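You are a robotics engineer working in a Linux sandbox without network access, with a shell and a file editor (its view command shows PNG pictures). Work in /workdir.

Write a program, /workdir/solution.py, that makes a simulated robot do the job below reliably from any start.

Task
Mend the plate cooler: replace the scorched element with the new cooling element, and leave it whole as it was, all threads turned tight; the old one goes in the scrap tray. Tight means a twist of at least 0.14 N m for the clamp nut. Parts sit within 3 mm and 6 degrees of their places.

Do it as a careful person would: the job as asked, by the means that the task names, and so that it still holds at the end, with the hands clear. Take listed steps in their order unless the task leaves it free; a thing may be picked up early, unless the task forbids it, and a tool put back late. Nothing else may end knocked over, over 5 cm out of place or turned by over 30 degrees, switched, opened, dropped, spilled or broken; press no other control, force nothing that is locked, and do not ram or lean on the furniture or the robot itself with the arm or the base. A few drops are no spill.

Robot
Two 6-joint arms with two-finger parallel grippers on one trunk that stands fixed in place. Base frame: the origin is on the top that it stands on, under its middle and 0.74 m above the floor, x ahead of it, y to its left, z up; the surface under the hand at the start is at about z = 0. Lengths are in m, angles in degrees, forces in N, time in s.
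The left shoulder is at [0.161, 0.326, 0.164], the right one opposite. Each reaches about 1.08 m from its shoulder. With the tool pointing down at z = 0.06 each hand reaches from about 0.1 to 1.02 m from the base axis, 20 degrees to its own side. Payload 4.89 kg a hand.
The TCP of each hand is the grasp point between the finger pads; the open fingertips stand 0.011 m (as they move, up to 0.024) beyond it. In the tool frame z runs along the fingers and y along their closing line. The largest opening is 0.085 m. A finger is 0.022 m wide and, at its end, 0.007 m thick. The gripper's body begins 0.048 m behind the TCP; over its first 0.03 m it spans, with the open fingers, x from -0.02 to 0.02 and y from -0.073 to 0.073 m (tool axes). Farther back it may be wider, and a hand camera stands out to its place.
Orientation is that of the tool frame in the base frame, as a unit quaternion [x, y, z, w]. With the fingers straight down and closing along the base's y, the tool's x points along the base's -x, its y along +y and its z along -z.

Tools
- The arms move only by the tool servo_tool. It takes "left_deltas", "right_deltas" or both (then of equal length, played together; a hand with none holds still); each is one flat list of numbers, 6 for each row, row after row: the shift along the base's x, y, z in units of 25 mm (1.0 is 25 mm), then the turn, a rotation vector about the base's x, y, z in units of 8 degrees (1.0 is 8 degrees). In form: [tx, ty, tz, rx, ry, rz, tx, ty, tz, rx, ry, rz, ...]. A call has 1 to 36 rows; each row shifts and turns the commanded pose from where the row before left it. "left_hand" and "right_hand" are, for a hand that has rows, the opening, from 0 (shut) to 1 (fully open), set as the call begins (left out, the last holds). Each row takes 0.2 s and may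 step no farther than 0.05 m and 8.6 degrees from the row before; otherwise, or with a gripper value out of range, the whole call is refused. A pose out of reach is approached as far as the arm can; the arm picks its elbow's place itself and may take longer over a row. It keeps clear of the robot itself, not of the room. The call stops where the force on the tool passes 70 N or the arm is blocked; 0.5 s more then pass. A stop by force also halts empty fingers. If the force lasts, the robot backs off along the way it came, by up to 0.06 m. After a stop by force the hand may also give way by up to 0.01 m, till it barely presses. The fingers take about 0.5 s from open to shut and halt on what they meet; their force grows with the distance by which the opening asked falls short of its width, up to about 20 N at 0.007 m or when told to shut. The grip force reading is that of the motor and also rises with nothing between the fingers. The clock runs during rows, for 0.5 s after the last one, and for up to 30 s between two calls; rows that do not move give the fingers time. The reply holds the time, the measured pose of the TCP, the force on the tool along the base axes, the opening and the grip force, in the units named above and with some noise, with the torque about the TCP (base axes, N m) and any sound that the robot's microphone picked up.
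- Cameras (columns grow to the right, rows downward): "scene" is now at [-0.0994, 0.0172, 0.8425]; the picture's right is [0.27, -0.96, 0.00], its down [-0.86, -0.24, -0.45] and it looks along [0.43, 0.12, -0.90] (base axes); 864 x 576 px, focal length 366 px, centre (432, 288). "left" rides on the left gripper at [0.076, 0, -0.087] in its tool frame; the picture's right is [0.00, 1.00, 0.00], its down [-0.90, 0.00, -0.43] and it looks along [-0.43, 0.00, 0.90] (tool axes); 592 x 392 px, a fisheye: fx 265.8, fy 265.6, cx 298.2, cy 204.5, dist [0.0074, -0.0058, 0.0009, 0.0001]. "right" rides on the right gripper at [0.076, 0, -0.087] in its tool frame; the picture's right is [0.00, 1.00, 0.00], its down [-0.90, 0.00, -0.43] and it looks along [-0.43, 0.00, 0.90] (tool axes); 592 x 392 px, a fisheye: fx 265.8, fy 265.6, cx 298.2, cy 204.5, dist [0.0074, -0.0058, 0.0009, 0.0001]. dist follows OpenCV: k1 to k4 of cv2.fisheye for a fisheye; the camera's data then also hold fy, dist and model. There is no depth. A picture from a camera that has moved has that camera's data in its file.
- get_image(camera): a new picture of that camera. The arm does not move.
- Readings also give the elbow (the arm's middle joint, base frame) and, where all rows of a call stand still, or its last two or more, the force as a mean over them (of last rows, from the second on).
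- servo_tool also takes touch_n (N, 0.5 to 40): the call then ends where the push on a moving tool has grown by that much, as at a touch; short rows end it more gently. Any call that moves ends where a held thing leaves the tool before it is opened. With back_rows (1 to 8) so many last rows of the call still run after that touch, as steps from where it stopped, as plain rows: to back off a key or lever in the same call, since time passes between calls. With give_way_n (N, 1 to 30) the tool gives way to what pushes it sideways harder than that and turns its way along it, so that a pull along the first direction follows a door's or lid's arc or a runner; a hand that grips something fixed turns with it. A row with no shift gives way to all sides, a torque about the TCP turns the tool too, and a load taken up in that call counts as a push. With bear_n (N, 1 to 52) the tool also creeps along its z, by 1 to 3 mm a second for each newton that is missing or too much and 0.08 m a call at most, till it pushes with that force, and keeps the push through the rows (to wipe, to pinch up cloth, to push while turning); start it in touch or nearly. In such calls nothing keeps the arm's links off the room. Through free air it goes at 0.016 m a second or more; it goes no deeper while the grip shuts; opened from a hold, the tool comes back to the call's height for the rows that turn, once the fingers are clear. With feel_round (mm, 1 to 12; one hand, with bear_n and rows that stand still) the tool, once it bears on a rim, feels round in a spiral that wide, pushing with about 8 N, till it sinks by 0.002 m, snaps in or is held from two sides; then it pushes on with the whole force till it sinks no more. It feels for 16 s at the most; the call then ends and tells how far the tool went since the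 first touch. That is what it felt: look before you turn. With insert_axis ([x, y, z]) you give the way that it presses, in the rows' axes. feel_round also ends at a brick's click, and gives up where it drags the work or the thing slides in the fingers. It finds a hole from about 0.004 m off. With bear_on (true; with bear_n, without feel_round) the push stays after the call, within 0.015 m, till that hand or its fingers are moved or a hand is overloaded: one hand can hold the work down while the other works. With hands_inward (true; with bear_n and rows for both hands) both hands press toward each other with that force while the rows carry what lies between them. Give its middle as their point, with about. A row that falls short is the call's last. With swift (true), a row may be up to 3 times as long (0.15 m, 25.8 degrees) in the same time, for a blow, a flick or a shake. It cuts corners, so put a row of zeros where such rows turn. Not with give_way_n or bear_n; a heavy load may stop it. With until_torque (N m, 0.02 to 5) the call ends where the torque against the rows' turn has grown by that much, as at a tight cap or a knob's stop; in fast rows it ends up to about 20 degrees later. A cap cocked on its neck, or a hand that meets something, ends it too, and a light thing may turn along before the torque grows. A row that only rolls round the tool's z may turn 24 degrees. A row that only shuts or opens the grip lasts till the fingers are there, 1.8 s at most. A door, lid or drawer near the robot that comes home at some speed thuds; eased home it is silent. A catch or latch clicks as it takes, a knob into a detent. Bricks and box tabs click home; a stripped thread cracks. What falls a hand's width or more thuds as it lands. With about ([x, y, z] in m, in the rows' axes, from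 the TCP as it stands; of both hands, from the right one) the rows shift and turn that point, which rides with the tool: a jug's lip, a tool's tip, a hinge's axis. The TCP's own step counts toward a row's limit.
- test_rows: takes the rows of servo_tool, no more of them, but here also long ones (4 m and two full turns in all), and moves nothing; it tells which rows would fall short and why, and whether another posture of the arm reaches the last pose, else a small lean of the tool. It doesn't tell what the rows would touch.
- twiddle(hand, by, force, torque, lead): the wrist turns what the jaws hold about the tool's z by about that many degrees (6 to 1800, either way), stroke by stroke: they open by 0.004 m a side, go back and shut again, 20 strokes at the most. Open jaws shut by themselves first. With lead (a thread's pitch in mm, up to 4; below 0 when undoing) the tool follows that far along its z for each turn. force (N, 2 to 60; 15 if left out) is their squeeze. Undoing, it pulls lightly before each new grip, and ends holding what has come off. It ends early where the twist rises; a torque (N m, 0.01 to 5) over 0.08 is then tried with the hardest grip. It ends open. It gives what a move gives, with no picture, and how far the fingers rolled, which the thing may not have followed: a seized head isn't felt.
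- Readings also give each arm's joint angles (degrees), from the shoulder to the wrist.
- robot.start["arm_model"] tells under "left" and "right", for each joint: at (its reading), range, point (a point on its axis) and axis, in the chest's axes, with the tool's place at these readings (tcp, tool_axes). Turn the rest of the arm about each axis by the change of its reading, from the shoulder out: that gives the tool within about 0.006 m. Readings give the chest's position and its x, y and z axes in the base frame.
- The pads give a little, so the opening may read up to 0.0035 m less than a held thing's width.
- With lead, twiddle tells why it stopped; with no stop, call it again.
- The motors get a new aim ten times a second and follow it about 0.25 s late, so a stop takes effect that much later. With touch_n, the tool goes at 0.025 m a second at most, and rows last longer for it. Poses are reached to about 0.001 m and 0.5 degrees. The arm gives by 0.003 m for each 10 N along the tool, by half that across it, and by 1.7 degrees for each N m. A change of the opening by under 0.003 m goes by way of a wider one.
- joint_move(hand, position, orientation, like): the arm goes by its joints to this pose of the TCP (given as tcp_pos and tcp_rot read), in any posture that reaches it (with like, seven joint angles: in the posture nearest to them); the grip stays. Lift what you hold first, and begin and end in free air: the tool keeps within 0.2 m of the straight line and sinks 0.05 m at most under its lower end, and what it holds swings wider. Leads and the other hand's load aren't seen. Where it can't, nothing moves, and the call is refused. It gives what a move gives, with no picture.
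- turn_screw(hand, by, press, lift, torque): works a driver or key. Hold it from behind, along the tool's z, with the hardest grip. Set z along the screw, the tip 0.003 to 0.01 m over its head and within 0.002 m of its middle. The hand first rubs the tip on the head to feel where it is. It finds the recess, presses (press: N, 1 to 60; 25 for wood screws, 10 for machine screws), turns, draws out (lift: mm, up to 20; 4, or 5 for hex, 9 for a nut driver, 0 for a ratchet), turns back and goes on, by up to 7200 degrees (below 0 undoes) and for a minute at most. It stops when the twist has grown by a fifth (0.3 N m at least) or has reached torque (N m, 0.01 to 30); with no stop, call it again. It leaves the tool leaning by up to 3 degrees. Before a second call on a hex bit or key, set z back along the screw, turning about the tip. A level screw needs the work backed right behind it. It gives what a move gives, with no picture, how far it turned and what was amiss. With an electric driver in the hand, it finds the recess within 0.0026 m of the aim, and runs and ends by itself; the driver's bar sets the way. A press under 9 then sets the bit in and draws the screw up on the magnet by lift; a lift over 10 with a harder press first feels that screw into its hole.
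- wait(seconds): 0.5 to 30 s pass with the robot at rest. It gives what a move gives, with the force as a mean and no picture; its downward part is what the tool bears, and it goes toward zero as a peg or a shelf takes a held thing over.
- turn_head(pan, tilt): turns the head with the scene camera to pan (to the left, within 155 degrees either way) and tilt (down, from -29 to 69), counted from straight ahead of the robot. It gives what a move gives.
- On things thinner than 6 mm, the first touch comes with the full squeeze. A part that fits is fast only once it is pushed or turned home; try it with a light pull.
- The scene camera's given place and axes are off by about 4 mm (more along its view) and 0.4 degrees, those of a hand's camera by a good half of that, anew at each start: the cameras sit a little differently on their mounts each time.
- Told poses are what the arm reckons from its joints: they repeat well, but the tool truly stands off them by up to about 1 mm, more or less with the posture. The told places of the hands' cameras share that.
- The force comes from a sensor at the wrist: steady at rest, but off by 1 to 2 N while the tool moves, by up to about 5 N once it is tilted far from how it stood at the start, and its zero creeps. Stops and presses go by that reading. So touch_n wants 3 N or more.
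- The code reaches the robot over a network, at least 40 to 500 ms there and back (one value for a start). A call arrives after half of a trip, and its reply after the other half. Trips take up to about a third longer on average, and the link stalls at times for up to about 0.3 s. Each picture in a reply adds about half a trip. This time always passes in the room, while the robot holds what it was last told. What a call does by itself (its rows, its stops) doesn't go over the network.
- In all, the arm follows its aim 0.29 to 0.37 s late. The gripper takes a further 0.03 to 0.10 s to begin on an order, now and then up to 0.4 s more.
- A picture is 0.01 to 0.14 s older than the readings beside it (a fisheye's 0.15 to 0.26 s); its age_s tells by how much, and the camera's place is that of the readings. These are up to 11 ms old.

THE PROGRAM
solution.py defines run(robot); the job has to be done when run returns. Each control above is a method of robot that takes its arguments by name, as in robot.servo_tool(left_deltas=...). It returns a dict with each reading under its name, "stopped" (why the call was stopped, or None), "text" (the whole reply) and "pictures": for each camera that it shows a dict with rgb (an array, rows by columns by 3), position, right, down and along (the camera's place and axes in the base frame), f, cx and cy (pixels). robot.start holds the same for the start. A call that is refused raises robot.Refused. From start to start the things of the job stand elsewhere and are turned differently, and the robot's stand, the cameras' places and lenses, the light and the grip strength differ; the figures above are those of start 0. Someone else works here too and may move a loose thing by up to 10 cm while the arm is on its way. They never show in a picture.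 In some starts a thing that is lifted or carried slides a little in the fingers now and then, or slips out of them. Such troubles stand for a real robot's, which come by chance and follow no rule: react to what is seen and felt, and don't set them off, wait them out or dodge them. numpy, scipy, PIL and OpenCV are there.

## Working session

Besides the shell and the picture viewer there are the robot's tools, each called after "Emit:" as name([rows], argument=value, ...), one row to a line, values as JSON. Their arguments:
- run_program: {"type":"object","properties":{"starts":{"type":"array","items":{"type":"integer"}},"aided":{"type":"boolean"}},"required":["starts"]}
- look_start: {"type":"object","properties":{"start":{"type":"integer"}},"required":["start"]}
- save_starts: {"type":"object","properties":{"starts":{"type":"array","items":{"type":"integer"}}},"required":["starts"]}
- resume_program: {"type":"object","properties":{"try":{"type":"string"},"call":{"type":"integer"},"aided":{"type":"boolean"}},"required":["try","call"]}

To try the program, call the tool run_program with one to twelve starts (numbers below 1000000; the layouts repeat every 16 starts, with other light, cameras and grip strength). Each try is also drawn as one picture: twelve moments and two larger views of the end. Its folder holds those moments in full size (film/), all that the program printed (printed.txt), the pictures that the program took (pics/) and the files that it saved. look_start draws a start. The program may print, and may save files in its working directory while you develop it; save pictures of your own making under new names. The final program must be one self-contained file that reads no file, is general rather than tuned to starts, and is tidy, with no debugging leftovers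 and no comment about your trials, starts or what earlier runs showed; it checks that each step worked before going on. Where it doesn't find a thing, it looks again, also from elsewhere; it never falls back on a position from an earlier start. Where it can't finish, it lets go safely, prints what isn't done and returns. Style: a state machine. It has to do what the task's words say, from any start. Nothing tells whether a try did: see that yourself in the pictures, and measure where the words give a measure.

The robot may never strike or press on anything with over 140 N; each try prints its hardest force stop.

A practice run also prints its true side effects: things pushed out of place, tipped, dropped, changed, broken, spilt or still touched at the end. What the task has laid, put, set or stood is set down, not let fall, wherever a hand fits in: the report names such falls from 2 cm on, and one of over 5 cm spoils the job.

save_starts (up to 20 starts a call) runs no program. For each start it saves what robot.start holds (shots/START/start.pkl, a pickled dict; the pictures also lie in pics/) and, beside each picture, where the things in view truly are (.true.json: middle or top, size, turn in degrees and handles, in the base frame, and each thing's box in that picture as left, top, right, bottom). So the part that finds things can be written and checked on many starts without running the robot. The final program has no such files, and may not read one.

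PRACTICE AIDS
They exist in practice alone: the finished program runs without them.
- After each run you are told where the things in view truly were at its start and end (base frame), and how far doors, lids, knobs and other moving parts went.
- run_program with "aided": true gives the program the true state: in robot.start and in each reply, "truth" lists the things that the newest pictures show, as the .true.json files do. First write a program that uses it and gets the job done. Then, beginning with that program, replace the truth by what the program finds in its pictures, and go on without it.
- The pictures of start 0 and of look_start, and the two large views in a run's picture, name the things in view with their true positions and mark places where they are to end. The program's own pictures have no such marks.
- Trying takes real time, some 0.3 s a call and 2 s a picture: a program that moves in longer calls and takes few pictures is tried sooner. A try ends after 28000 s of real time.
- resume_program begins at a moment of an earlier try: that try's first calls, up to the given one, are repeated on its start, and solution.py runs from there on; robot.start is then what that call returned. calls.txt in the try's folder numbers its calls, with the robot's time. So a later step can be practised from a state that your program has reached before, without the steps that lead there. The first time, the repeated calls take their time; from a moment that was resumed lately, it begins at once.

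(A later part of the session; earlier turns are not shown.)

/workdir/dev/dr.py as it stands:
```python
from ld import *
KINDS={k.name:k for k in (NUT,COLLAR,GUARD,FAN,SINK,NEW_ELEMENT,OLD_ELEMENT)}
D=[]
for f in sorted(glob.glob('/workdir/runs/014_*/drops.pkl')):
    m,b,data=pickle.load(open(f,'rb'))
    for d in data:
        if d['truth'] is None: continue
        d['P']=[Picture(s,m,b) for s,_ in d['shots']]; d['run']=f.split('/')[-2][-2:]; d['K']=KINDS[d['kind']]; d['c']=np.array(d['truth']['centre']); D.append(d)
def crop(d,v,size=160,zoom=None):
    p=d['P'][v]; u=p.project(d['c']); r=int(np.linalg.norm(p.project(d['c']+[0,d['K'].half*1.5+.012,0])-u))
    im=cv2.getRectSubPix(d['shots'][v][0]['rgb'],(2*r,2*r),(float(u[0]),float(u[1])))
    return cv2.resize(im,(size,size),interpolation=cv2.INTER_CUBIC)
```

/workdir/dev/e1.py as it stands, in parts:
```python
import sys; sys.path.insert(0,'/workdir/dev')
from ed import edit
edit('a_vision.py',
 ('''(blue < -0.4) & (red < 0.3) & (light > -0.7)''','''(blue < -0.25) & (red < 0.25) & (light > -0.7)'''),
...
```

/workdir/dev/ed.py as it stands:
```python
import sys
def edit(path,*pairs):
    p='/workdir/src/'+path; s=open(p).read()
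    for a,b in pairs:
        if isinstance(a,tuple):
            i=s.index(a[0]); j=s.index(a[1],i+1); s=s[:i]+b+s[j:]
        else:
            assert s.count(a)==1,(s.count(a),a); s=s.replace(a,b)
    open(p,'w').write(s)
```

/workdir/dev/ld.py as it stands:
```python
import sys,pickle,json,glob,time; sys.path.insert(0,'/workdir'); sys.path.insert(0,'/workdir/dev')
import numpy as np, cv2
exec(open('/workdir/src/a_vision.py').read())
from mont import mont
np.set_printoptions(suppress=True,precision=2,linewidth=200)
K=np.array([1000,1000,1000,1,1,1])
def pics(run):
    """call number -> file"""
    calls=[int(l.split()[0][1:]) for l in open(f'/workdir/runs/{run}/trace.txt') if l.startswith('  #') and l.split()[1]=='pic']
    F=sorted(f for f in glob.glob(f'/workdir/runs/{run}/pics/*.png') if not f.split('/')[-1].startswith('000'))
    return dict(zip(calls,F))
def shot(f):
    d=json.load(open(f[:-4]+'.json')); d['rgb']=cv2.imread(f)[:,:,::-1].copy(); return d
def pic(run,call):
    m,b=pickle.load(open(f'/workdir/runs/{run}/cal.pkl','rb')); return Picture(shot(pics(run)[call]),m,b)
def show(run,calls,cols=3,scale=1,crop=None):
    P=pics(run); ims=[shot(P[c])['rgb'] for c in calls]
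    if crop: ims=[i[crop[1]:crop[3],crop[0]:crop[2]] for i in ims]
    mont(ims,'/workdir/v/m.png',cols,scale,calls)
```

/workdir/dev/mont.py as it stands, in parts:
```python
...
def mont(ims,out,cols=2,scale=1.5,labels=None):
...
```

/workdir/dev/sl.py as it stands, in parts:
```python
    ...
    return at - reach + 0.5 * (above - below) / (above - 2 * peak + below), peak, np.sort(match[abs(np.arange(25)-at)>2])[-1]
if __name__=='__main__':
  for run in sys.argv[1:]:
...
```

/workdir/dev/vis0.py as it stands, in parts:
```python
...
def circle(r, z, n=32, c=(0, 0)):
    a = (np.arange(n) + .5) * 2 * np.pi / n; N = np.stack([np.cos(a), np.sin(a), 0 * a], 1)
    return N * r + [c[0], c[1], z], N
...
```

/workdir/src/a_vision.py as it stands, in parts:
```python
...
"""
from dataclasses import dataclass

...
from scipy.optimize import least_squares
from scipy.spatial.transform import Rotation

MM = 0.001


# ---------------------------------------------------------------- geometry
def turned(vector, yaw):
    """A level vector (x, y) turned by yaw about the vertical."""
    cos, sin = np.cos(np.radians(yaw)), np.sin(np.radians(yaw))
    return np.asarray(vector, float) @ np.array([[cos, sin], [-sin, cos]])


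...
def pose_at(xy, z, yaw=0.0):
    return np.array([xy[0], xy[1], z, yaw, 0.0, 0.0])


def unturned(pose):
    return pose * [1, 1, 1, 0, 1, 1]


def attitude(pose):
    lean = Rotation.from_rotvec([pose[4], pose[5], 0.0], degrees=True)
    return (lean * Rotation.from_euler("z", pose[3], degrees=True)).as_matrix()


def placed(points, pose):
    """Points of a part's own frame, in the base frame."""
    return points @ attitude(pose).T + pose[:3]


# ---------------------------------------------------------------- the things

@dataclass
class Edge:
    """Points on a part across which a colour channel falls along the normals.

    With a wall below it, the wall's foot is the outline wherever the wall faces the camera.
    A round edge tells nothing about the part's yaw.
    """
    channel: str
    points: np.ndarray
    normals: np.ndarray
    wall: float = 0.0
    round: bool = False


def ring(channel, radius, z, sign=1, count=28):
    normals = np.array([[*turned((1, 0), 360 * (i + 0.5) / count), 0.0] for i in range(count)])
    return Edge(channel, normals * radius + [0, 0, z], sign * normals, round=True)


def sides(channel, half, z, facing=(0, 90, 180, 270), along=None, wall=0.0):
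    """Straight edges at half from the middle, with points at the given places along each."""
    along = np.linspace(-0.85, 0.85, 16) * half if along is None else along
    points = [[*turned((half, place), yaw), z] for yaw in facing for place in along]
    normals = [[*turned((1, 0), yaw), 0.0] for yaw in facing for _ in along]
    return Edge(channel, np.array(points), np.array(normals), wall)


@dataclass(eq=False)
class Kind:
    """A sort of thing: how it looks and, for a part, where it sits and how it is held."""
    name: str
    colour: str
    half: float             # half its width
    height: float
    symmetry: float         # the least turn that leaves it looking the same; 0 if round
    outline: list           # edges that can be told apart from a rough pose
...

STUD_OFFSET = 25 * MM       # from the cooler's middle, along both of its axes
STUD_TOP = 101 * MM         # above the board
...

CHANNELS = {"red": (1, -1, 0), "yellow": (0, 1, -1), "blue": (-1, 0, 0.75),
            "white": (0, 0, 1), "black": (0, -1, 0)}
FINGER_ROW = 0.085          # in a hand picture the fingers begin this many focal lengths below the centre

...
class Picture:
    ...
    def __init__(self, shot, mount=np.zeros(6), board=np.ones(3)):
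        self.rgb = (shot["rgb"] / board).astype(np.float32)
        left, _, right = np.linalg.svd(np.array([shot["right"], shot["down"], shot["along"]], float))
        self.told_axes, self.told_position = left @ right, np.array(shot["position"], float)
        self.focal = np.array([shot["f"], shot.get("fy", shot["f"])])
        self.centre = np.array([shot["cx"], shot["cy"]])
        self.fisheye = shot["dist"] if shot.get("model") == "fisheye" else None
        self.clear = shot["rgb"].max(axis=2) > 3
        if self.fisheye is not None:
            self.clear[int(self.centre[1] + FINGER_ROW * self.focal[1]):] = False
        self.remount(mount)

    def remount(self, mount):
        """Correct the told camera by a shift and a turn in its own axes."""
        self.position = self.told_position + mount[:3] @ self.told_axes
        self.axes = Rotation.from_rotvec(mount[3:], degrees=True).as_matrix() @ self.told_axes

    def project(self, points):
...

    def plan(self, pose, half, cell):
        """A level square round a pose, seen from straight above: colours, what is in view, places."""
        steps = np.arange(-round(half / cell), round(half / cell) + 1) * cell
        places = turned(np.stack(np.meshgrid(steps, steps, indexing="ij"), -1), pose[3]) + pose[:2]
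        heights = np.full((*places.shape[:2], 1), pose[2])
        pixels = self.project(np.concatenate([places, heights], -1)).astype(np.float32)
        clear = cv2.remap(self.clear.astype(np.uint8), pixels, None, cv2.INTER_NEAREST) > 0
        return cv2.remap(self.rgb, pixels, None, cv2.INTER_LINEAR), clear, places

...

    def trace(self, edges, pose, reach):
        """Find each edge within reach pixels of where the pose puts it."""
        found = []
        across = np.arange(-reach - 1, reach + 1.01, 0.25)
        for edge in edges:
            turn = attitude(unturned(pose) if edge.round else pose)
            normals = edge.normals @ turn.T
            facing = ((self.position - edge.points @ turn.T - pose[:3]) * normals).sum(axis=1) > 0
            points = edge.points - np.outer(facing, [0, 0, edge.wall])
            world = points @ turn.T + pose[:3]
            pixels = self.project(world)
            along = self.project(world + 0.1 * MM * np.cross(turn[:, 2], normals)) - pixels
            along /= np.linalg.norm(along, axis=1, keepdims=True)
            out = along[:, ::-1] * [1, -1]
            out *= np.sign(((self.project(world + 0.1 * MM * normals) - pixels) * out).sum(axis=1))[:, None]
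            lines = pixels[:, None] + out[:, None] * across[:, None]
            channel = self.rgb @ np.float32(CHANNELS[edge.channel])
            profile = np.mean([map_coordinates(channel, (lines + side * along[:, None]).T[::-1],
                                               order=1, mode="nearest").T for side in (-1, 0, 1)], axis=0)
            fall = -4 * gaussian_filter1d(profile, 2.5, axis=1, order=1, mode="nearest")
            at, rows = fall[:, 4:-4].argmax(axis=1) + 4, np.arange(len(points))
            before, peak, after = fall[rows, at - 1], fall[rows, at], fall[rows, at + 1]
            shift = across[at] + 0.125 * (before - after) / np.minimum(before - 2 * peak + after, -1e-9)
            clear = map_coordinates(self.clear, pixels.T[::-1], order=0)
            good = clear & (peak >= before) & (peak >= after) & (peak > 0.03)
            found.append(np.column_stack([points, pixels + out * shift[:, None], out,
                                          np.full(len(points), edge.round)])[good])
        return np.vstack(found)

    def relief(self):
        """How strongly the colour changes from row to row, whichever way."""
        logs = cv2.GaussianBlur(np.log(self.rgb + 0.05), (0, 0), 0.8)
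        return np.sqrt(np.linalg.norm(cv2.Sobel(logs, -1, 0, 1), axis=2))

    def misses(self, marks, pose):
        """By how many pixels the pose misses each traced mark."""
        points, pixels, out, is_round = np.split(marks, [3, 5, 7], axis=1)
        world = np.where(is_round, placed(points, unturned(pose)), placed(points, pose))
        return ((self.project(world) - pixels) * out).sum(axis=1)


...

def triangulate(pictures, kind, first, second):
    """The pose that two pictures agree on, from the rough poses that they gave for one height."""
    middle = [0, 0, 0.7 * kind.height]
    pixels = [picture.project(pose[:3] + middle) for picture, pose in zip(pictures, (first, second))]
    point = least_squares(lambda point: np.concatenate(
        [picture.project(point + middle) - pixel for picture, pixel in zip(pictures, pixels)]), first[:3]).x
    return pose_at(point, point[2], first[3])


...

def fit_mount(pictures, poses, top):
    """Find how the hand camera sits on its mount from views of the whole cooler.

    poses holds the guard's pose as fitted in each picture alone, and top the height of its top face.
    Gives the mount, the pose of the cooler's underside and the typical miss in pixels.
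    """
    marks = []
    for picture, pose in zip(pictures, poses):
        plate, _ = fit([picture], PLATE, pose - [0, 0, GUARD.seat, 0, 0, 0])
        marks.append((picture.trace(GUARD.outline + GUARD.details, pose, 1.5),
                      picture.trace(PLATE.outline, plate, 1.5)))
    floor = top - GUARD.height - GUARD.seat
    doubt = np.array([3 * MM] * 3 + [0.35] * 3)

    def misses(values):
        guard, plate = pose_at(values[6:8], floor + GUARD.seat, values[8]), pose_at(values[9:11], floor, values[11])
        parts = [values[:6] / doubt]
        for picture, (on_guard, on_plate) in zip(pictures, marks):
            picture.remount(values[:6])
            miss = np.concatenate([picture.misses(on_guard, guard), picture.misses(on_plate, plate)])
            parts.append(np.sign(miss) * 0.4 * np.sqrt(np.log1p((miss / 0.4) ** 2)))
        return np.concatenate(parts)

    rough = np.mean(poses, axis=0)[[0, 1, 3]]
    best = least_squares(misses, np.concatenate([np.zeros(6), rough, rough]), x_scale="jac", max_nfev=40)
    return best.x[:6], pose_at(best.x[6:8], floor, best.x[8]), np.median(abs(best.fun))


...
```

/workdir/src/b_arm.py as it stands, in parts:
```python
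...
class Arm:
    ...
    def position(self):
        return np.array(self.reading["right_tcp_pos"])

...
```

View /workdir/v/m.png

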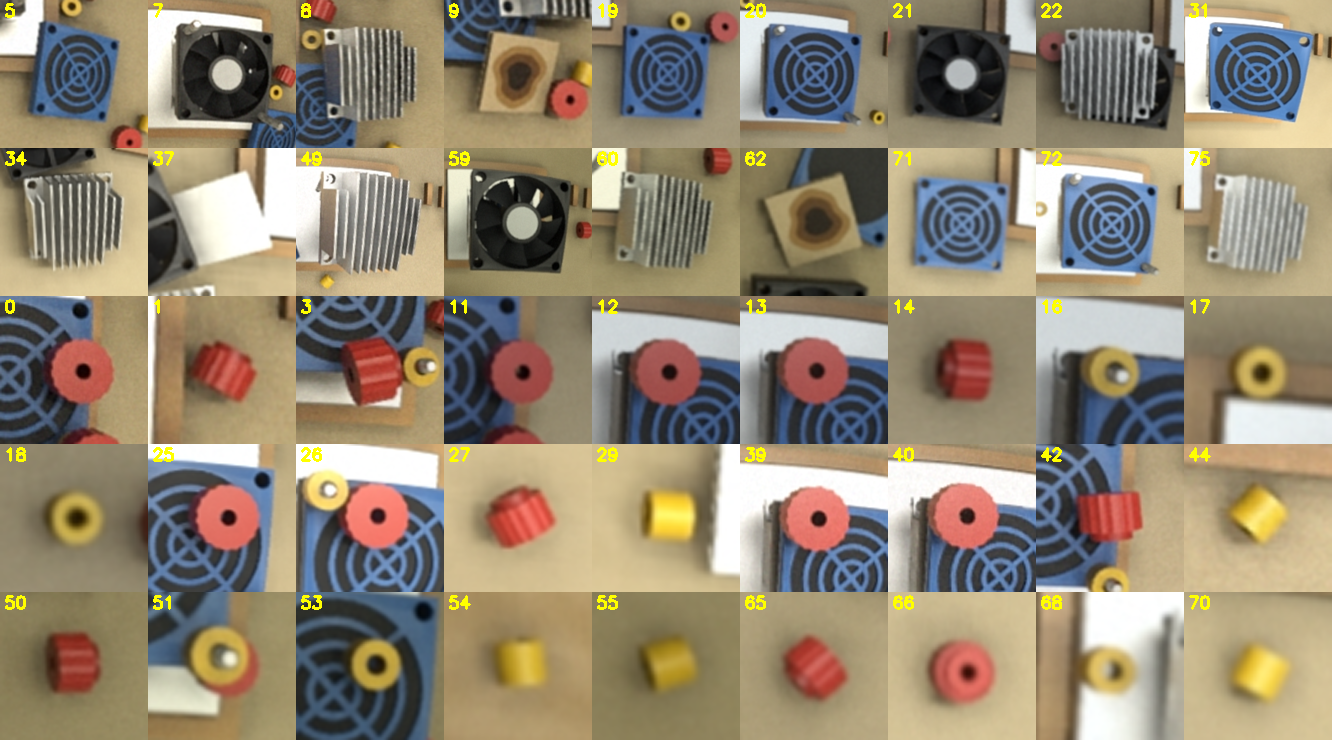

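```bash
cd /workdir; cp -r src src_v1; cat > dev/e2.py <<'E'
import sys; sys.path.insert(0,'/workdir/dev')
from ed import edit
edit('a_vision.py',
 ('from scipy.spatial.transform import Rotation\n','from scipy.spatial import ConvexHull\nfrom scipy.spatial.transform import Rotation\n'),
 (('def unturned(pose):','STUD_OFFSET ='),'''def attitude(pose):
    lean = Rotation.from_rotvec([pose[4], pose[5], 0.0], degrees=True)
    return lean * Rotation.from_euler("z", pose[3], degrees=True)


def pose_of(position, turn):
    """The pose with this position and attitude."""
    up = turn.apply(UP)
    axis = np.cross(UP, up) + [1e-12, 0, 0]
    lean = axis / np.linalg.norm(axis) * np.degrees(np.arctan2(np.linalg.norm(axis), up[2]))
    ahead = (Rotation.from_rotvec(-lean, degrees=True) * turn).apply([1, 0, 0])
    return np.array([*position, np.degrees(np.arctan2(ahead[1], ahead[0])), *lean[:2]])


def tilt(pose):
    return float(np.hypot(pose[4], pose[5]))


def placed(points, pose):
    """Points of a thing's own frame, in the base frame."""
    return attitude(pose).apply(points) + pose[:3]


def spin(axis, angle):
    return Rotation.from_euler(axis, angle, degrees=True)


def unit(vectors):
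    return vectors / np.linalg.norm(vectors, axis=-1, keepdims=True)


# ---------------------------------------------------------------- the things

@dataclass
class Edge:
    """Points on a part, and at each the way along the edge and the way in which a colour channel falls."""
    channel: str
    points: np.ndarray
    along: np.ndarray
    normals: np.ndarray


def ring(channel, radius, z, sign=1, count=28):
    normals = np.array([[*turned((1, 0), 360 * (i + 0.5) / count), 0.0] for i in range(count)])
    return Edge(channel, normals * radius + [0, 0, z], np.cross(UP, normals), sign * normals)


def sides(channel, half, z, facing=(0, 90, 180, 270), places=None):
    """Straight edges at half from the middle, with points at the given places along each."""
    places = np.linspace(-0.85, 0.85, 16) * half if places is None else places
    points = np.array([[*turned((half, place), yaw), z] for yaw in facing for place in places])
    normals = np.array([[*turned((1, 0), yaw), 0.0] for yaw in facing for _ in places])
    return Edge(channel, points, np.cross(UP, normals), normals)


def block(half_x, half_y, low, high):
    return MM * np.array([(x, y, z) for x in (-half_x, half_x) for y in (-half_y, half_y) for z in (low, high)])


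def cylinder(radius, low, high):
    return MM * np.array([(*turned((radius, 0), angle), z) for angle in range(0, 360, 15) for z in (low, high)])


@dataclass(eq=False)
class Kind:
    """A sort of thing: how it looks and, for a part, where it sits and how it is held."""
    name: str
    colour: str
    channel: str            # the colour channel in which it stands out from what is round it
    body: np.ndarray        # its corners
    symmetry: float         # the least yaw that leaves it looking the same; 0 if round
    outline: list = ()      # edges that serve better than its silhouette while it is upright
    top: list = ()          # finer edges on its top
    underside: list = ()    # finer edges underneath
    two_faced: bool = False  # either face may be up
    seat: float = 0.0       # its underside above the board when it is fitted
    hold: float = 0.0       # the TCP above its underside when it is held
    opening: float = 0.0    # the opening of the fingers that go round it
    spot: float = 0.0       # the radius of its coloured spot, if the colour does not cover it

    @property
    def half(self):
        return self.body[:, 0].max()

    @property
    def height(self):
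        return self.body[:, 2].max()

    def middle(self, pose):
        return placed(UP * self.height / 2, pose)

    def lying(self, middle, turn):
        """Its pose when its middle is at a point and it has an attitude."""
        return pose_of(middle - turn.apply(UP * self.height / 2), turn)

    def silhouette(self, eye, count=64):
        """The edge of its body as seen from a point of its own frame."""
        rays = self.body - eye
        ahead = unit(rays.mean(axis=0))
        flat = rays @ np.linalg.svd(ahead[None])[2][1:].T / (rays @ ahead)[:, None]
        loop = ConvexHull(flat).vertices
        loop = np.append(loop, loop[0])
        ends = np.cumsum([0, *np.linalg.norm(np.diff(flat[loop], axis=0), axis=1)])
        side, share = np.divmod(np.interp((np.arange(count) + 0.5) / count * ends[-1], ends, range(len(ends))), 1)
        along = np.diff(self.body[loop], axis=0)[side.astype(int)]
        points = self.body[loop[side.astype(int)]] + share[:, None] * along
        normals = unit(np.cross(along, points - eye))
        normals *= np.sign(((points - self.body.mean(axis=0)) * normals).sum(axis=1))[:, None]
        return Edge(self.channel, points, unit(along), normals)

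    def edges(self, eye, fine):
        """The edges to be seen from a point of its own frame."""
        facing = unit(eye - UP * self.height / 2)[2]
        coarse = self.outline if self.outline and facing > 0.5 else [self.silhouette(eye)]
        return [*coarse, *(() if not fine or abs(facing) < 0.5 else self.top if facing > 0 else self.underside)]


FIN_PITCH = 5.76 * MM

NUT = Kind("clamp nut", "red", "red", np.vstack([cylinder(10.4, 3, 15), cylinder(6, 0, 3)]), 0,
           top=[ring("red", 2.7 * MM, 15 * MM, -1, count=16)], underside=[ring("red", 2.7 * MM, 0, -1, count=16)],
           seat=94.4 * MM, hold=26 * MM, opening=0.4)
COLLAR = Kind("collar", "yellow", "yellow", cylinder(6.6, 0, 11), 0, two_faced=True,
              seat=83.4 * MM, hold=25.5 * MM, opening=0.3)
GUARD = Kind("guard", "blue", "blue", block(29.45, 29.45, 0, 9.4), 90,
             top=[ring("blue", 26.2 * MM, 9.4 * MM, -1)] + [
                 ring("blue", (radius + sign * 1.38) * MM, 9.4 * MM, sign)
                 for radius in (6.94, 13.44, 19.96) for sign in (1, -1)],
             underside=[ring("blue", 26.2 * MM, 0, -1)],
             seat=74 * MM, hold=20.5 * MM, opening=0.85)
FAN = Kind("fan", "black", "black", block(29.5, 29.5, 0, 20), 90,
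           top=[ring("white", 9.9 * MM, 20 * MM)],
           seat=54 * MM, hold=21 * MM, opening=0.85)
SINK = Kind("heat sink", "grey", "cool",
            np.vstack([block(29.5, 29.5, 0, 4), block(29.5, 18, 4, 24), block(19, 29.5, 4, 24)]), 180,
            outline=[sides("white", 29.5 * MM, 24 * MM, (90, 270), np.linspace(-16, 16, 12) * MM),
                     sides("white", 29.5 * MM, 4 * MM, (0, 180), FIN_PITCH * np.array([-4.7, -4.2, -3.7, 3.7, 4.2, 4.7])),
                     sides("white", 29.5 * MM, 4 * MM, (0, 180), FIN_PITCH * np.arange(-2.5, 3)),
                     sides("white", 29.5 * MM, 24 * MM, (0, 180), FIN_PITCH * np.arange(-3, 4))],
            top=[sides("white", FIN_PITCH * fin + 0.75 * MM, 24 * MM, (90, 270), np.linspace(-16, 16, 3) * MM)
                 for fin in range(-4, 5)],
            seat=30 * MM, hold=20.5 * MM, opening=0.85)
NEW_ELEMENT = Kind("new element", "white", "white", block(20, 20, 0, 5), 90,
                   outline=[sides("white", 20 * MM, 5 * MM)], two_faced=True,
                   seat=25 * MM, hold=23 * MM, opening=0.6)
OLD_ELEMENT = replace(NEW_ELEMENT, name="scorched element", colour="scorched", spot=14 * MM)
PLATE = Kind("plate", "white", "white", block(49.55, 49.55, 0, 14.7), 90,
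             outline=[sides("white", 49.55 * MM, 14.7 * MM)])
TRAY = Kind("scrap tray", "orange", "red", block(50, 50, 0, 18), 90)

'''),
 ('from dataclasses import dataclass','from dataclasses import dataclass, replace'),
 ('MM = 0.001\n','MM = 0.001\nUP = np.array([0.0, 0.0, 1.0])\n'),
 ('''"white": (0, 0, 1), "black"''','''"cool": (-1, 0, 1), "white": (0, 0, 1), "black"'''),
 (('    def trace(self','    def relief'),'''    def trace(self, kind, pose, reach, fine=True):
        """Find a thing's edges within reach pixels of where the pose puts them. Gives marks and how many were sought."""
        turn, found, sought = attitude(pose), [], 0
        across = np.arange(-reach - 1, reach + 1.01, 0.25)
        for edge in kind.edges(turn.inv().apply(self.position - pose[:3]), fine):
            pixels, along, out = (self.project(placed(edge.points + 0.1 * MM * step, pose))
                                  for step in (0, edge.along, edge.normals))
            along = unit(along - pixels)
            normal = along[:, ::-1] * [1, -1]
            out = normal * np.sign(((out - pixels) * normal).sum(axis=1))[:, None]
            lines = pixels[:, None] + out[:, None] * across[:, None]
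            profile = np.mean([map_coordinates(self.channel(edge.channel), (lines + side * along[:, None]).T[::-1],
                                               order=1, mode="nearest").T for side in (-1, 0, 1)], axis=0)
            fall = -4 * gaussian_filter1d(profile, 2.5, axis=1, order=1, mode="nearest")
            at, rows = fall[:, 4:-4].argmax(axis=1) + 4, np.arange(len(pixels))
            before, peak, after = fall[rows, at - 1], fall[rows, at], fall[rows, at + 1]
            shift = across[at] + 0.125 * (before - after) / np.minimum(before - 2 * peak + after, -1e-9)
            clear = map_coordinates(self.clear, pixels.T[::-1], order=0)
            good = clear & (peak >= before) & (peak >= after) & (peak > 0.03)
            found.append(np.column_stack([edge.points, pixels + out * shift[:, None], out])[good])
            sought += len(pixels)
        return np.vstack(found), sought

    def channel(self, name):
        if name not in self.channels:
            self.channels[name] = self.rgb @ np.float32(CHANNELS[name])
        return self.channels[name]

'''),
 ('''        self.remount(mount)

''','''        self.channels = {}
        self.remount(mount)

'''),
 ('''        points, pixels, out, is_round = np.split(marks, [3, 5, 7], axis=1)
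        world = np.where(is_round, placed(points, unturned(pose)), placed(points, pose))
        return ((self.project(world) - pixels) * out).sum(axis=1)
''','''        points, pixels, out = np.split(marks, [3, 5], axis=1)
        return ((self.project(placed(points, pose)) - pixels) * out).sum(axis=1)
'''),
 (('def triangulate','def fit_mount'),'''@dataclass
class Fit:
    pose: np.ndarray
    met: int                # edge points that the pose meets
    sought: int

    @property
    def support(self):
        return self.met / self.sought


def fit(pictures, kind, pose, free=(0, 1, 3)):
    """Refine the free entries of a rough pose on the kind's edges."""
    free = [i for i in free if i != 3 or kind.symmetry]
    strides = np.diag([MM, MM, MM, 2.0, 2.0, 2.0])[free]

    def stepped(step):
        change = step @ strides
        turn = Rotation.from_rotvec(change[[4, 5, 3]], degrees=True) * attitude(pose)
        return kind.lying(kind.middle(pose) + change[:3], turn)

    def misses(step):
        trial = stepped(step)
        return np.concatenate([0.1 * step] + [p.misses(m, trial) for p, m in zip(pictures, marks)])

    for reach in (6, 4, 2.5, 1.5, 1.5):
        marks, sought = zip(*(picture.trace(kind, pose, reach, fine=reach < 2) for picture in pictures))
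        if sum(map(len, marks)) < 12:
            return Fit(pose, 0, sum(sought))
        best = least_squares(misses, np.zeros(len(free)), loss="cauchy", f_scale=reach / 4, max_nfev=15)
        pose = stepped(best.x)
    return Fit(pose, (abs(best.fun[len(free):]) < 0.8).sum(), sum(sought))


'''))
E
python dev/e2.py
cat > dev/loc.py <<'E'
from dr import *
def attitudes(kind):
    """Every way in which a part may lie, roughly."""
    leans = [(0, 0)] + [turned((20, 0), way) for way in range(0, 360, 60)]
    yaws = range(0, 90, 10) if kind.symmetry else (0,)
    poses = [(yaw, *lean) for yaw in yaws for lean in leans]
    poses += [(way, *turned((90, 0), way)) for way in range(0, 180, 10 if kind.symmetry else 20)]
    return [attitude(np.array([0, 0, 0, *pose])) for pose in poses]

def sweep(pictures, kind, near, radius, heights, TAU=0.02):
    cell = max(0.8*MM, kind.half / 16)
    size, margin = round(1.6 * kind.half / cell) + 6, round(radius / cell)
    found = []
    for z in heights:
        middle, rims = np.array([*near[:2], z]), []
        for picture in pictures:
            rgb, clear, places = picture.plan(pose_at(near, z), (size + margin) * cell, cell)
            level = rgb @ np.float32(CHANNELS[kind.channel])
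            rims.append(np.tanh((cv2.GaussianBlur(level, (0, 0), 1) - cv2.GaussianBlur(level, (0, 0), 2.5)) / TAU) * clear)
        for turn in attitudes(kind):
            pose, score = kind.lying(middle, turn), 0
            corners = placed(kind.body, pose)
            for picture, rim in zip(pictures, rims):
                rays = corners - picture.position
                flat = (picture.position + rays * (z - picture.position[2]) / rays[:, 2:] - middle)[:, 1::-1] / cell + size
                shape = cv2.fillConvexPoly(np.zeros((2 * size + 1,) * 2, np.uint8), cv2.convexHull(np.int32(flat * 16)), 255, cv2.LINE_AA, 4).astype(np.float32)
                shape = cv2.GaussianBlur(shape, (0, 0), 1) - cv2.GaussianBlur(shape, (0, 0), 2.5)
                score = score + cv2.matchTemplate(rim, shape / np.linalg.norm(shape), cv2.TM_CCORR)
            i, j = np.unravel_index(score.argmax(), score.shape)
            found.append((score.max(), kind.lying(middle + cell * np.array([i - margin, j - margin, 0]), turn)))
    return sorted(found, key=lambda f: -f[0])

def variants(kind, pose):
    turns = [spin('x', 0)] if kind.two_faced else [spin('x', 0), spin('x', 180)]
    if kind.symmetry == 180: turns += [t * spin('z', 90) for t in turns]
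    return [kind.lying(kind.middle(pose), attitude(pose) * t) for t in turns]

def locate(pictures, kind, near, radius, heights, n=4):
    S = sweep(pictures, kind, near, radius, heights)
    picks = []
    for s, pose in S:
        if all(np.linalg.norm(kind.middle(pose) - kind.middle(p)) > kind.half / 2 or abs(attitude(pose).apply(UP) @ attitude(p).apply(UP)) < 0.85 for p in picks):
            picks.append(pose)
            if len(picks) == n: break
    fits = [fit(pictures, kind, v, range(6)) for p in picks for v in variants(kind, p)]
    return S, fits
if __name__=='__main__':
    rng=np.random.default_rng(0)
    sel=sys.argv[1]
    for i,d in enumerate(D):
        if sel!='all' and sel not in d['kind'] and str(i) not in sel.split(','): continue
        k=d['K']; t0=time.time()
        S,fits=locate(d['P'][1:],k,d['c']+rng.uniform(-.012,.012,3),0.03,np.arange(0.002,0.125,0.01))
        t1=time.time()-t0
        best=max(fits,key=lambda f:2*f.met-f.sought); j=[f is best for f in fits].index(True)
        e=(k.middle(best.pose)-d['c'])*1000; tl=tilt(best.pose); tt=d['truth']['tilt']
        if k.two_faced: tl=min(tl,180-tl); tt=min(tt,180-tt)
        ok=np.linalg.norm(e)<3.5 and abs(tl-tt)<8
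        print(i,k.name[:9],'OK ' if ok else 'BAD',f'coarse {np.linalg.norm(k.middle(S[0][1])-d["c"])*1000:.0f} #{j} e={np.round(e,1)} tilt {tl:.0f}/{tt} sup {best.support:.2f} next',[f'{2*f.met-f.sought}' for f in sorted(fits,key=lambda f:f.sought-2*f.met)[:3]],f'{t1:.0f}s',flush=True)
E
(python dev/loc.py nut > v/a.txt; python dev/loc.py collar >> v/a.txt) & (python dev/loc.py guard > v/b.txt; python dev/loc.py fan >> v/b.txt); wait; cat v/a.txt v/b.txt
```

```text
0 clamp nut OK  coarse 1 #0 e=[-0.1  0.5  0.9] tilt 1/0 sup 0.81 next ['198', '184', '144'] 1s
1 clamp nut OK  coarse 1 #0 e=[-0.4  0.4  1.4] tilt 92/90 sup 0.86 next ['182', '76', '-10'] 2s
2 clamp nut BAD coarse 3 #1 e=[0.1 0.7 3.4] tilt 178/0 sup 0.70 next ['128', '124', '76'] 1s
3 clamp nut OK  coarse 2 #0 e=[-0.1  0.6  2.1] tilt 88/90 sup 0.81 next ['158', '38', '-72'] 2s
11 clamp nut OK  coarse 1 #0 e=[ 0.2 -1.   0.6] tilt 1/0 sup 0.80 next ['190', '168', '134'] 1s
12 clamp nut BAD coarse 4 #7 e=[ 1.3 -1.1  5.5] tilt 116/0 sup 0.50 next ['0', '-6', '-16'] 2s
13 clamp nut OK  coarse 4 #6 e=[-0.1 -1.1  0.1] tilt 1/0 sup 0.87 next ['234', '202', '-6'] 2s
14 clamp nut OK  coarse 1 #1 e=[-0.1  0.   1. ] tilt 88/90 sup 0.82 next ['166', '148', '88'] 2s
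25 clamp nut OK  coarse 1 #0 e=[-0.7 -0.2  0.6] tilt 1/0 sup 0.85 next ['226', '188', '18'] 2s
26 clamp nut OK  coarse 2 #0 e=[-1.4  0.   0.6] tilt 1/0 sup 0.81 next ['196', '190', '102'] 1s
27 clamp nut OK  coarse 1 #0 e=[-1.   0.3 -0.6] tilt 88/90 sup 0.95 next ['232', '232', '140'] 2s
38 clamp nut BAD coarse 3 #5 e=[-0.8 -0.5  2.7] tilt 178/0 sup 0.74 next ['154', '138', '82'] 2s
39 clamp nut BAD coarse 5 #7 e=[ 23.7  23.5 -20.1] tilt 140/0 sup 0.47 next ['-22', '-24', '-26'] 2s
40 clamp nut BAD coarse 4 #7 e=[0.2 0.  5.4] tilt 107/0 sup 0.47 next ['-16', '-18', '-26'] 2s
41 clamp nut OK  coarse 3 #4 e=[-0.5  0.2 -0.3] tilt 5/0 sup 0.78 next ['182', '138', '100'] 2s
42 clamp nut OK  coarse 3 #1 e=[-0.5 -0.5  1.2] tilt 90/90 sup 0.91 next ['210', '16', '-42'] 1s
50 clamp nut OK  coarse 1 #0 e=[-0.8 -0.1 -0. ] tilt 90/90 sup 0.84 next ['174', '174', '94'] 2s
51 clamp nut OK  coarse 3 #0 e=[-1.   0.5 -1.6] tilt 4/0 sup 0.69 next ['124', '104', '50'] 2s
65 clamp nut OK  coarse 2 #1 e=[ 1.9 -0.5  0.6] tilt 92/90 sup 0.86 next ['182', '82', '36'] 2s
66 clamp nut OK  coarse 3 #3 e=[ 2.1  0.2 -1.3] tilt 175/180 sup 0.73 next ['148', '136', '106'] 2s
4 collar OK  coarse 5 #0 e=[-0.1  0.2  1.9] tilt 5/0 sup 0.70 next ['100', '92', '62'] 1s
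15 collar OK  coarse 5 #0 e=[-0.3 -0.5 -0.2] tilt 1/0 sup 0.75 next ['128', '100', '98'] 1s
16 collar OK  coarse 2 #0 e=[ 0.4 -0.4  0.6] tilt 2/0 sup 0.84 next ['174', '0', '0'] 1s
17 collar OK  coarse 3 #1 e=[ 1.  -0.8  0.3] tilt 6/0 sup 0.79 next ['148', '148', '136'] 1s
18 collar OK  coarse 5 #0 e=[-0.3 -0.8 -0.3] tilt 0/0 sup 0.74 next ['124', '114', '94'] 1s
28 collar OK  coarse 5 #0 e=[-0.9  0.1 -0.2] tilt 4/0 sup 0.82 next ['162', '108', '92'] 1s
29 collar OK  coarse 5 #0 e=[-0.7  0.3  0.5] tilt 88/90 sup 0.92 next ['214', '212', '104'] 1s
43 collar OK  coarse 5 #0 e=[-0.4  0.3  0.5] tilt 3/0 sup 0.77 next ['136', '80', '64'] 1s
44 collar OK  coarse 5 #1 e=[-1.  -0.6  1.5] tilt 88/90 sup 0.90 next ['204', '166', '74'] 1s
52 collar OK  coarse 5 #0 e=[-0.8 -0.6 -0.9] tilt 3/0 sup 0.79 next ['150', '114', '110'] 1s
53 collar BAD coarse 2 #2 e=[33.6 17.1  0.1] tilt 4/0 sup 0.68 next ['92', '60', '4'] 1s
54 collar OK  coarse 4 #0 e=[-1.1  0.4  0.6] tilt 89/90 sup 0.95 next ['232', '228', '198'] 1s
55 collar OK  coarse 5 #1 e=[-0.6  0.1  0.5] tilt 90/90 sup 0.96 next ['238', '236', '152'] 1s
67 collar OK  coarse 5 #0 e=[1.3 0.2 0.2] tilt 2/0 sup 0.78 next ['144', '84', '82'] 1s
68 collar BAD coarse 2 #0 e=[ 1.5  0.  -1.9] tilt 11/0 sup 0.57 next ['38', '4', '-4'] 1s
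69 collar OK  coarse 5 #0 e=[ 1.9 -0.3  0. ] tilt 2/0 sup 0.77 next ['136', '94', '86'] 1s
70 collar OK  coarse 5 #0 e=[2.  0.2 1.5] tilt 89/90 sup 0.84 next ['174', '164', '50'] 1s
5 guard OK  coarse 3 #4 e=[-0.4  0.6  1.2] tilt 18/18 sup 0.93 next ['896', '894', '892'] 3s
19 guard OK  coarse 2 #0 e=[-0.6 -0.4 -0.3] tilt 8/8 sup 0.94 next ['922', '922', '922'] 4s
20 guard OK  coarse 2 #0 e=[-0.1 -0.6  0.3] tilt 1/0 sup 0.83 next ['694', '186', '-94'] 4s
30 guard OK  coarse 4 #0 e=[-1.2 -0.5 -0.2] tilt 0/0 sup 0.80 next ['614', '614', '614'] 4s
31 guard OK  coarse 1 #6 e=[-1.  -0.2 -0.1] tilt 25/25 sup 0.78 next ['586', '582', '582'] 4s
45 guard OK  coarse 4 #0 e=[-1.  -0.1 -0.2] tilt 0/0 sup 0.78 next ['590', '590', '590'] 4s
46 guard OK  coarse 3 #1 e=[-0.6 -0.2  0.8] tilt 164/164 sup 0.84 next ['250', '250', '250'] 4s
56 guard OK  coarse 4 #0 e=[-0.3 -0.1 -0.8] tilt 0/0 sup 0.94 next ['920', '920', '920'] 4s
57 guard OK  coarse 2 #1 e=[-0.4 -0.4  0.1] tilt 173/174 sup 0.91 next ['302', '302', '302'] 4s
71 guard OK  coarse 3 #0 e=[ 1.4 -0.5  0.1] tilt 9/8 sup 0.91 next ['854', '854', '854'] 4s
72 guard OK  coarse 2 #0 e=[ 1.6 -0.1  0.1] tilt 0/0 sup 0.81 next ['644', '162', '-132'] 4s
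6 fan OK  coarse 2 #0 e=[-0.3  0.3  0.3] tilt 1/0 sup 0.81 next ['228', '228', '128'] 4s
7 fan OK  coarse 4 #0 e=[-0.1  0.4 -0.3] tilt 1/0 sup 0.76 next ['194', '150', '-22'] 4s
21 fan OK  coarse 7 #0 e=[-0.  -0.7 -0.6] tilt 16/16 sup 0.87 next ['274', '166', '10'] 4s
32 fan OK  coarse 9 #4 e=[-0.7 -0.1 -0.3] tilt 1/0 sup 0.83 next ['242', '240', '236'] 4s
33 fan OK  coarse 8 #1 e=[-0.5 -0.  -0. ] tilt 160/160 sup 0.86 next ['186', '76', '32'] 4s
47 fan OK  coarse 9 #0 e=[-0.3 -0.1 -0. ] tilt 1/0 sup 0.83 next ['244', '242', '242'] 4s
58 fan OK  coarse 9 #4 e=[-1.  -0.5 -1.3] tilt 1/0 sup 0.79 next ['212', '206', '96'] 4s
59 fan OK  coarse 10 #0 e=[-0.2  0.1 -0.2] tilt 0/0 sup 0.70 next ['146', '122', '-4'] 4s
73 fan OK  coarse 9 #0 e=[ 1.5 -0.4 -0.1] tilt 0/0 sup 0.71 next ['156', '154', '152'] 4s
74 fan OK  coarse 3 #3 e=[ 2.1  0.1 -0.4] tilt 176/180 sup 0.61 next ['58', '52', '-18'] 4s
```

```bash
cd /workdir; (python dev/loc.py sink > v/a.txt) & (python dev/loc.py element > v/b.txt); wait; cat v/a.txt v/b.txt; cat > dev/ov.py <<'E'
from loc import *
def overlay(d,v,pose,size=240,k=None):
    k=k or d['K']; p=d['P'][v]; u=p.project(d['c']); r=int(np.linalg.norm(p.project(d['c']+[0,k.half*1.4+.004,0])-u))
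    im=cv2.resize(cv2.getRectSubPix(d['shots'][v][0]['rgb'],(2*r,2*r),(float(u[0]),float(u[1]))),(size,size),interpolation=cv2.INTER_CUBIC)
    for e in k.edges(attitude(pose).inv().apply(p.position-pose[:3]),True):
        for q in p.project(placed(e.points,pose)):
            cv2.circle(im,tuple(np.int32(((q-u)*size/(2*r)+size/2-0.5)*16)),16,(0,255,0),-1,cv2.LINE_AA,4)
    return im
if __name__=='__main__':
    ims=[]
    for i in map(int,sys.argv[1:]):
        d=D[i]; k=d['K']
        S,fits=locate(d['P'][1:],k,d['c'],0.01,[d['c'][2]])
        best=max(fits,key=lambda f:2*f.met-f.sought)
        ims+=[overlay(d,v,best.pose) for v in (1,2,3,4)]
    mont(ims,'/workdir/v/m.png',4 if len(ims)<17 else 8,1 if len(ims)<17 else .7,None)
E
python dev/ov.py 1 2 12 4
```

```text
8 heat sink OK  coarse 1 #0 e=[-0.5  0.6  1. ] tilt 16/17 sup 0.90 next ['368', '366', '-40'] 6s
22 heat sink OK  coarse 5 #0 e=[ 0.3 -0.2 -0.2] tilt 17/16 sup 0.57 next ['62', '-2', '-6'] 6s
34 heat sink OK  coarse 1 #0 e=[-0.8 -0.3  0.8] tilt 18/19 sup 0.90 next ['372', '-40', '-42'] 5s
48 heat sink OK  coarse 1 #0 e=[-0.4  0.   1. ] tilt 0/0 sup 0.85 next ['328', '18', '14'] 5s
49 heat sink BAD coarse 95 #7 e=[-20.8 -22.9 -95.3] tilt 178/17 sup 0.47 next ['-14', '-26', '-34'] 5s
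60 heat sink OK  coarse 3 #4 e=[-0.3 -0.2  0.2] tilt 16/17 sup 0.85 next ['322', '320', '-30'] 5s
75 heat sink OK  coarse 6 #0 e=[ 1.4 -0.4  1.3] tilt 7/8 sup 0.70 next ['184', '46', '42'] 5s
9 scorched  OK  coarse 2 #0 e=[-0.1 -0.1  0.4] tilt 22/22 sup 0.96 next ['238', '238', '238'] 4s
10 new eleme BAD coarse 41 #0 e=[-27.6  25.  -15.8] tilt 1/4 sup 0.44 next ['-32', '-32', '-32'] 4s
23 scorched  OK  coarse 1 #0 e=[-0.2 -0.9  0.6] tilt 1/0 sup 1.00 next ['256', '256', '256'] 4s
24 new eleme BAD coarse 35 #0 e=[ 26.2  11.1 -18.1] tilt 1/0 sup 0.48 next ['-8', '-8', '-8'] 3s
35 scorched  OK  coarse 1 #0 e=[-1.2 -0.1  0.3] tilt 0/0 sup 1.00 next ['256', '256', '256'] 3s
36 scorched  BAD coarse 37 #3 e=[-40.5   0.7   0.8] tilt 82/90 sup 0.30 next ['-100', '-126', '-126'] 4s
37 new eleme OK  coarse 1 #0 e=[-1.1  0.2  0.1] tilt 26/26 sup 0.93 next ['220', '220', '220'] 4s
61 scorched  OK  coarse 1 #0 e=[-0.4 -0.4 -0.2] tilt 2/0 sup 1.00 next ['256', '256', '256'] 3s
62 scorched  OK  coarse 1 #0 e=[-0.5  0.4 -0.4] tilt 17/17 sup 0.98 next ['248', '248', '248'] 3s
63 new eleme BAD coarse 37 #0 e=[ 28.9 -29.  -15.3] tilt 1/0 sup 0.43 next ['-34', '-92', '-92'] 3s
64 new eleme OK  coarse 2 #0 e=[-0.8  0.6  0. ] tilt 27/28 sup 0.95 next ['232', '232', '232'] 3s
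76 scorched  OK  coarse 2 #0 e=[ 1.4 -0.6  0.4] tilt 0/0 sup 1.00 next ['256', '256', '256'] 3s
77 new eleme BAD coarse 39 #0 e=[-26.   30.7 -17. ] tilt 1/5 sup 0.44 next ['-32', '-32', '-32'] 3s
78 new eleme OK  coarse 2 #0 e=[ 1.2 -0.2  0.6] tilt 1/0 sup 1.00 next ['256', '256', '256'] 3s
```

View /workdir/v/m.png

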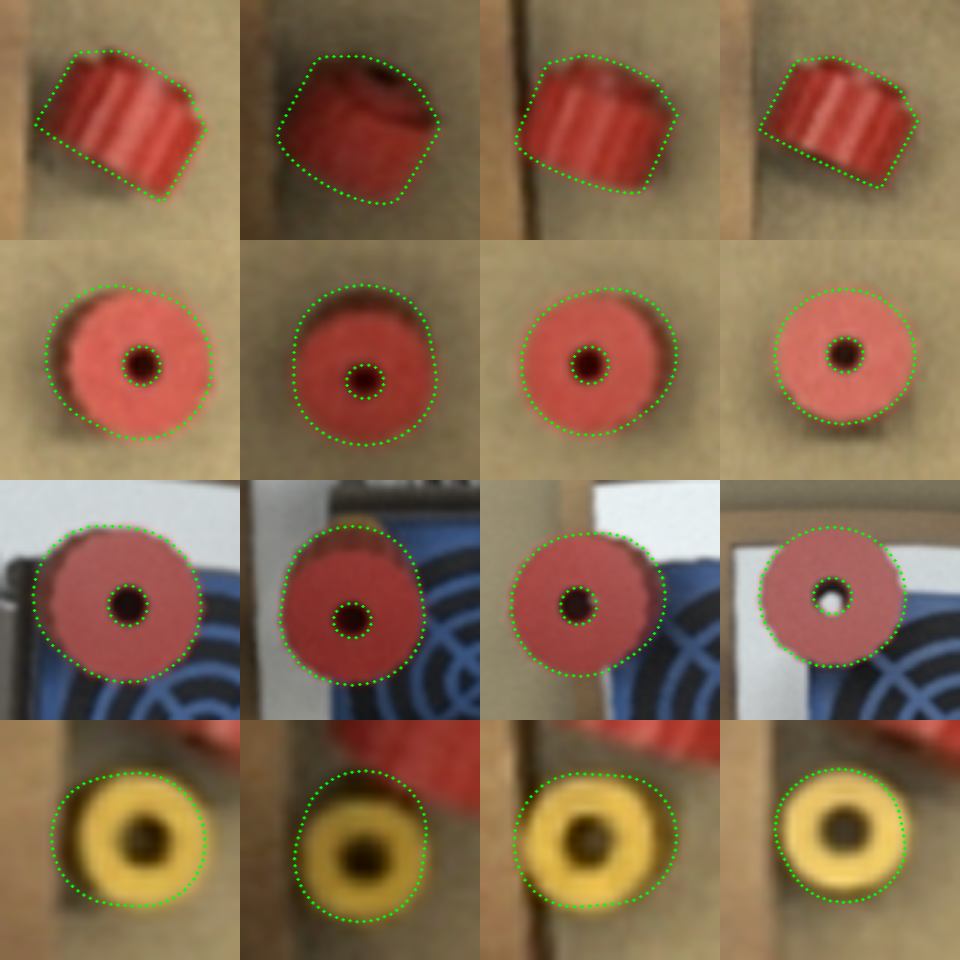

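```bash
cd /workdir; cat > dev/e3.py <<'E'
import sys; sys.path.insert(0,'/workdir/dev')
from ed import edit
edit('a_vision.py',
 (('CHANNELS =','FINGER_ROW'),'''CHANNELS = {"red": (1, -1, 0), "yellow": (0, 1, -1), "blue": (-1, 0, 0.75), "white": (0, 0, 1), "black": (0, -1, 0)}
HUES = {"reddish": (0.4, -0.4, 0), "yellowish": (0, 0.4, -0.4), "bluish": (-0.7, 0, 0.7)}    # of the colours' logarithms
'''),
 ('''            self.channels[name] = self.rgb @ np.float32(CHANNELS[name])
''','''            values = np.log(self.rgb + 0.05) if name in HUES else self.rgb
            self.channels[name] = values @ np.float32((CHANNELS | HUES)[name])
'''),
 (('NUT = Kind','GUARD = Kind'),'''NUT = Kind("clamp nut", "red", "reddish", np.vstack([cylinder(10.4, 3, 15), cylinder(6, 0, 3)]), 0,
           top=[ring("red", 10.4 * MM, 15 * MM), ring("red", 2.7 * MM, 15 * MM, -1, count=16)],
           underside=[ring("red", 10.4 * MM, 3 * MM), ring("red", 2.7 * MM, 0, -1, count=16)],
           seat=94.4 * MM, hold=26 * MM, opening=0.4)
COLLAR = Kind("collar", "yellow", "yellowish", cylinder(6.6, 0, 11), 0, two_faced=True,
              top=[ring("yellow", 6.6 * MM, 11 * MM), ring("yellow", 2.9 * MM, 11 * MM, -1, count=12)],
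              seat=83.4 * MM, hold=25.5 * MM, opening=0.3)
'''),
 ('"grey", "cool",','"grey", "bluish",'),
 ('''        """A level square round a pose, seen from straight above: colours, what is in view, places."""''','''        """A level square round a pose, seen from straight above: colours or a channel, what is in view, places."""'''),
 ('def plan(self, pose, half, cell):','def plan(self, pose, half, cell, channel=None):'),
 ('''        return cv2.remap(self.rgb, pixels''','''        values = self.channel(channel) if channel else self.rgb
        return cv2.remap(values, pixels'''))
s=open('/workdir/dev/loc.py').read()
s=s.replace('''            rgb, clear, places = picture.plan(pose_at(near, z), (size + margin) * cell, cell)
            level = rgb @ np.float32(CHANNELS[kind.channel])
''','''            level, clear, places = picture.plan(pose_at(near, z), (size + margin) * cell, cell, kind.channel)
''')
s=s.replace("        print(i,k.name[:9]","""        def updot(f): return attitude(f.pose).apply(UP)@attitude(best.pose).apply(UP)
        riv=max([2*f.met-f.sought for f in fits if (abs(updot(f)) if k.two_faced else updot(f))<.8]+[-999])
        print(i,k.name[:9]""").replace("""next',[f'{2*f.met-f.sought}' for f in sorted(fits,key=lambda f:f.sought-2*f.met)[:3]],f'{t1:.0f}s',flush=True)""","""{2*best.met-best.sought}/{riv}',flush=True)""")
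open('/workdir/dev/loc.py','w').write(s)
E
python dev/e3.py
(python dev/loc.py nut > v/a.txt) & (python dev/loc.py collar > v/b.txt); wait; cat v/a.txt v/b.txt
```

```text
0 clamp nut OK  coarse 0 #0 e=[0.1 0.3 0.9] tilt 1/0 sup 0.73 200/188
1 clamp nut OK  coarse 1 #0 e=[-0.2  0.3  1.4] tilt 90/90 sup 0.81 158/88
2 clamp nut OK  coarse 3 #0 e=[0.4 0.7 0. ] tilt 1/0 sup 0.79 252/246
3 clamp nut OK  coarse 2 #6 e=[-0.4  0.5  2.4] tilt 87/90 sup 0.71 108/-4
11 clamp nut OK  coarse 1 #0 e=[ 0.4 -1.4  0.9] tilt 3/0 sup 0.68 158/134
12 clamp nut BAD coarse 4 #5 e=[ 1.8 -1.2  4.6] tilt 117/0 sup 0.45 -24/-54
13 clamp nut BAD coarse 4 #6 e=[0.1 0.5 2.8] tilt 116/0 sup 0.41 -52/-58
14 clamp nut OK  coarse 1 #1 e=[-0.1  0.1  0.7] tilt 90/90 sup 0.86 186/64
25 clamp nut OK  coarse 1 #0 e=[-0.7 -0.2  0.8] tilt 1/0 sup 0.66 140/92
26 clamp nut OK  coarse 1 #0 e=[-1.1  0.2  0.8] tilt 2/0 sup 0.66 134/128
27 clamp nut OK  coarse 1 #0 e=[-1.   0.2 -0. ] tilt 86/90 sup 0.95 228/134
38 clamp nut OK  coarse 3 #0 e=[-0.6 -0.5 -0.8] tilt 1/0 sup 0.80 256/238
39 clamp nut BAD coarse 4 #6 e=[-1.6 -0.6  3.7] tilt 116/0 sup 0.42 -46/-56
40 clamp nut OK  coarse 4 #6 e=[-0.8 -0.5  0. ] tilt 1/0 sup 0.80 256/224
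41 clamp nut BAD coarse 3 #1 e=[-0.7 -0.3  2.3] tilt 178/0 sup 0.77 232/228
42 clamp nut OK  coarse 3 #1 e=[-0.7 -0.8  1.5] tilt 91/90 sup 0.72 114/-12
50 clamp nut OK  coarse 1 #0 e=[-0.7 -0.2 -0.2] tilt 90/90 sup 0.76 132/102
51 clamp nut OK  coarse 3 #0 e=[-1.   0.8 -2.3] tilt 3/0 sup 0.70 172/170
65 clamp nut OK  coarse 1 #1 e=[ 2.2 -0.8 -0.9] tilt 95/90 sup 0.73 120/94
66 clamp nut OK  coarse 7 #1 e=[ 2.   0.  -2.1] tilt 179/180 sup 0.75 212/190
4 collar BAD coarse 5 #0 e=[0.2 0.1 2.3] tilt 10/0 sup 0.66 130/42
15 collar OK  coarse 5 #0 e=[-0.1 -0.6 -0.4] tilt 5/0 sup 0.74 198/86
16 collar OK  coarse 2 #0 e=[ 0.6 -0.1  0.7] tilt 4/0 sup 0.64 118/8
17 collar OK  coarse 3 #0 e=[ 0.9 -0.5  1.4] tilt 3/0 sup 0.61 88/24
18 collar BAD coarse 5 #2 e=[-0.1 -0.8  1.1] tilt 77/0 sup 0.71 106/62
28 collar OK  coarse 5 #0 e=[-0.9 -0.  -0.2] tilt 8/0 sup 0.61 90/24
29 collar OK  coarse 5 #0 e=[-0.8  0.7  1.8] tilt 85/90 sup 0.87 190/104
43 collar BAD coarse 5 #0 e=[-0.2  0.6  2.2] tilt 9/0 sup 0.64 114/18
44 collar OK  coarse 5 #1 e=[-0.9 -0.7  0.3] tilt 86/90 sup 0.89 198/172
52 collar BAD coarse 5 #0 e=[-0.7 -0.6 -0.4] tilt 9/0 sup 0.70 168/50
53 collar BAD coarse 2 #0 e=[-0.7  0.5  0.3] tilt 10/0 sup 0.54 30/8
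54 collar OK  coarse 4 #0 e=[-1.1  0.6 -0.2] tilt 87/90 sup 0.84 176/148
55 collar OK  coarse 5 #0 e=[-0.7  0.2 -0.7] tilt 89/90 sup 0.83 168/148
67 collar OK  coarse 5 #0 e=[ 1.4 -0.1  0.2] tilt 6/0 sup 0.54 34/-32
68 collar BAD coarse 2 #0 e=[ 0.8 -0.6 -2.7] tilt 10/0 sup 0.48 -16/-34
69 collar OK  coarse 5 #0 e=[ 2.3 -0.2 -0.4] tilt 7/0 sup 0.59 72/-16
70 collar OK  coarse 5 #0 e=[2.2 0.2 0.6] tilt 87/90 sup 0.92 216/160
```

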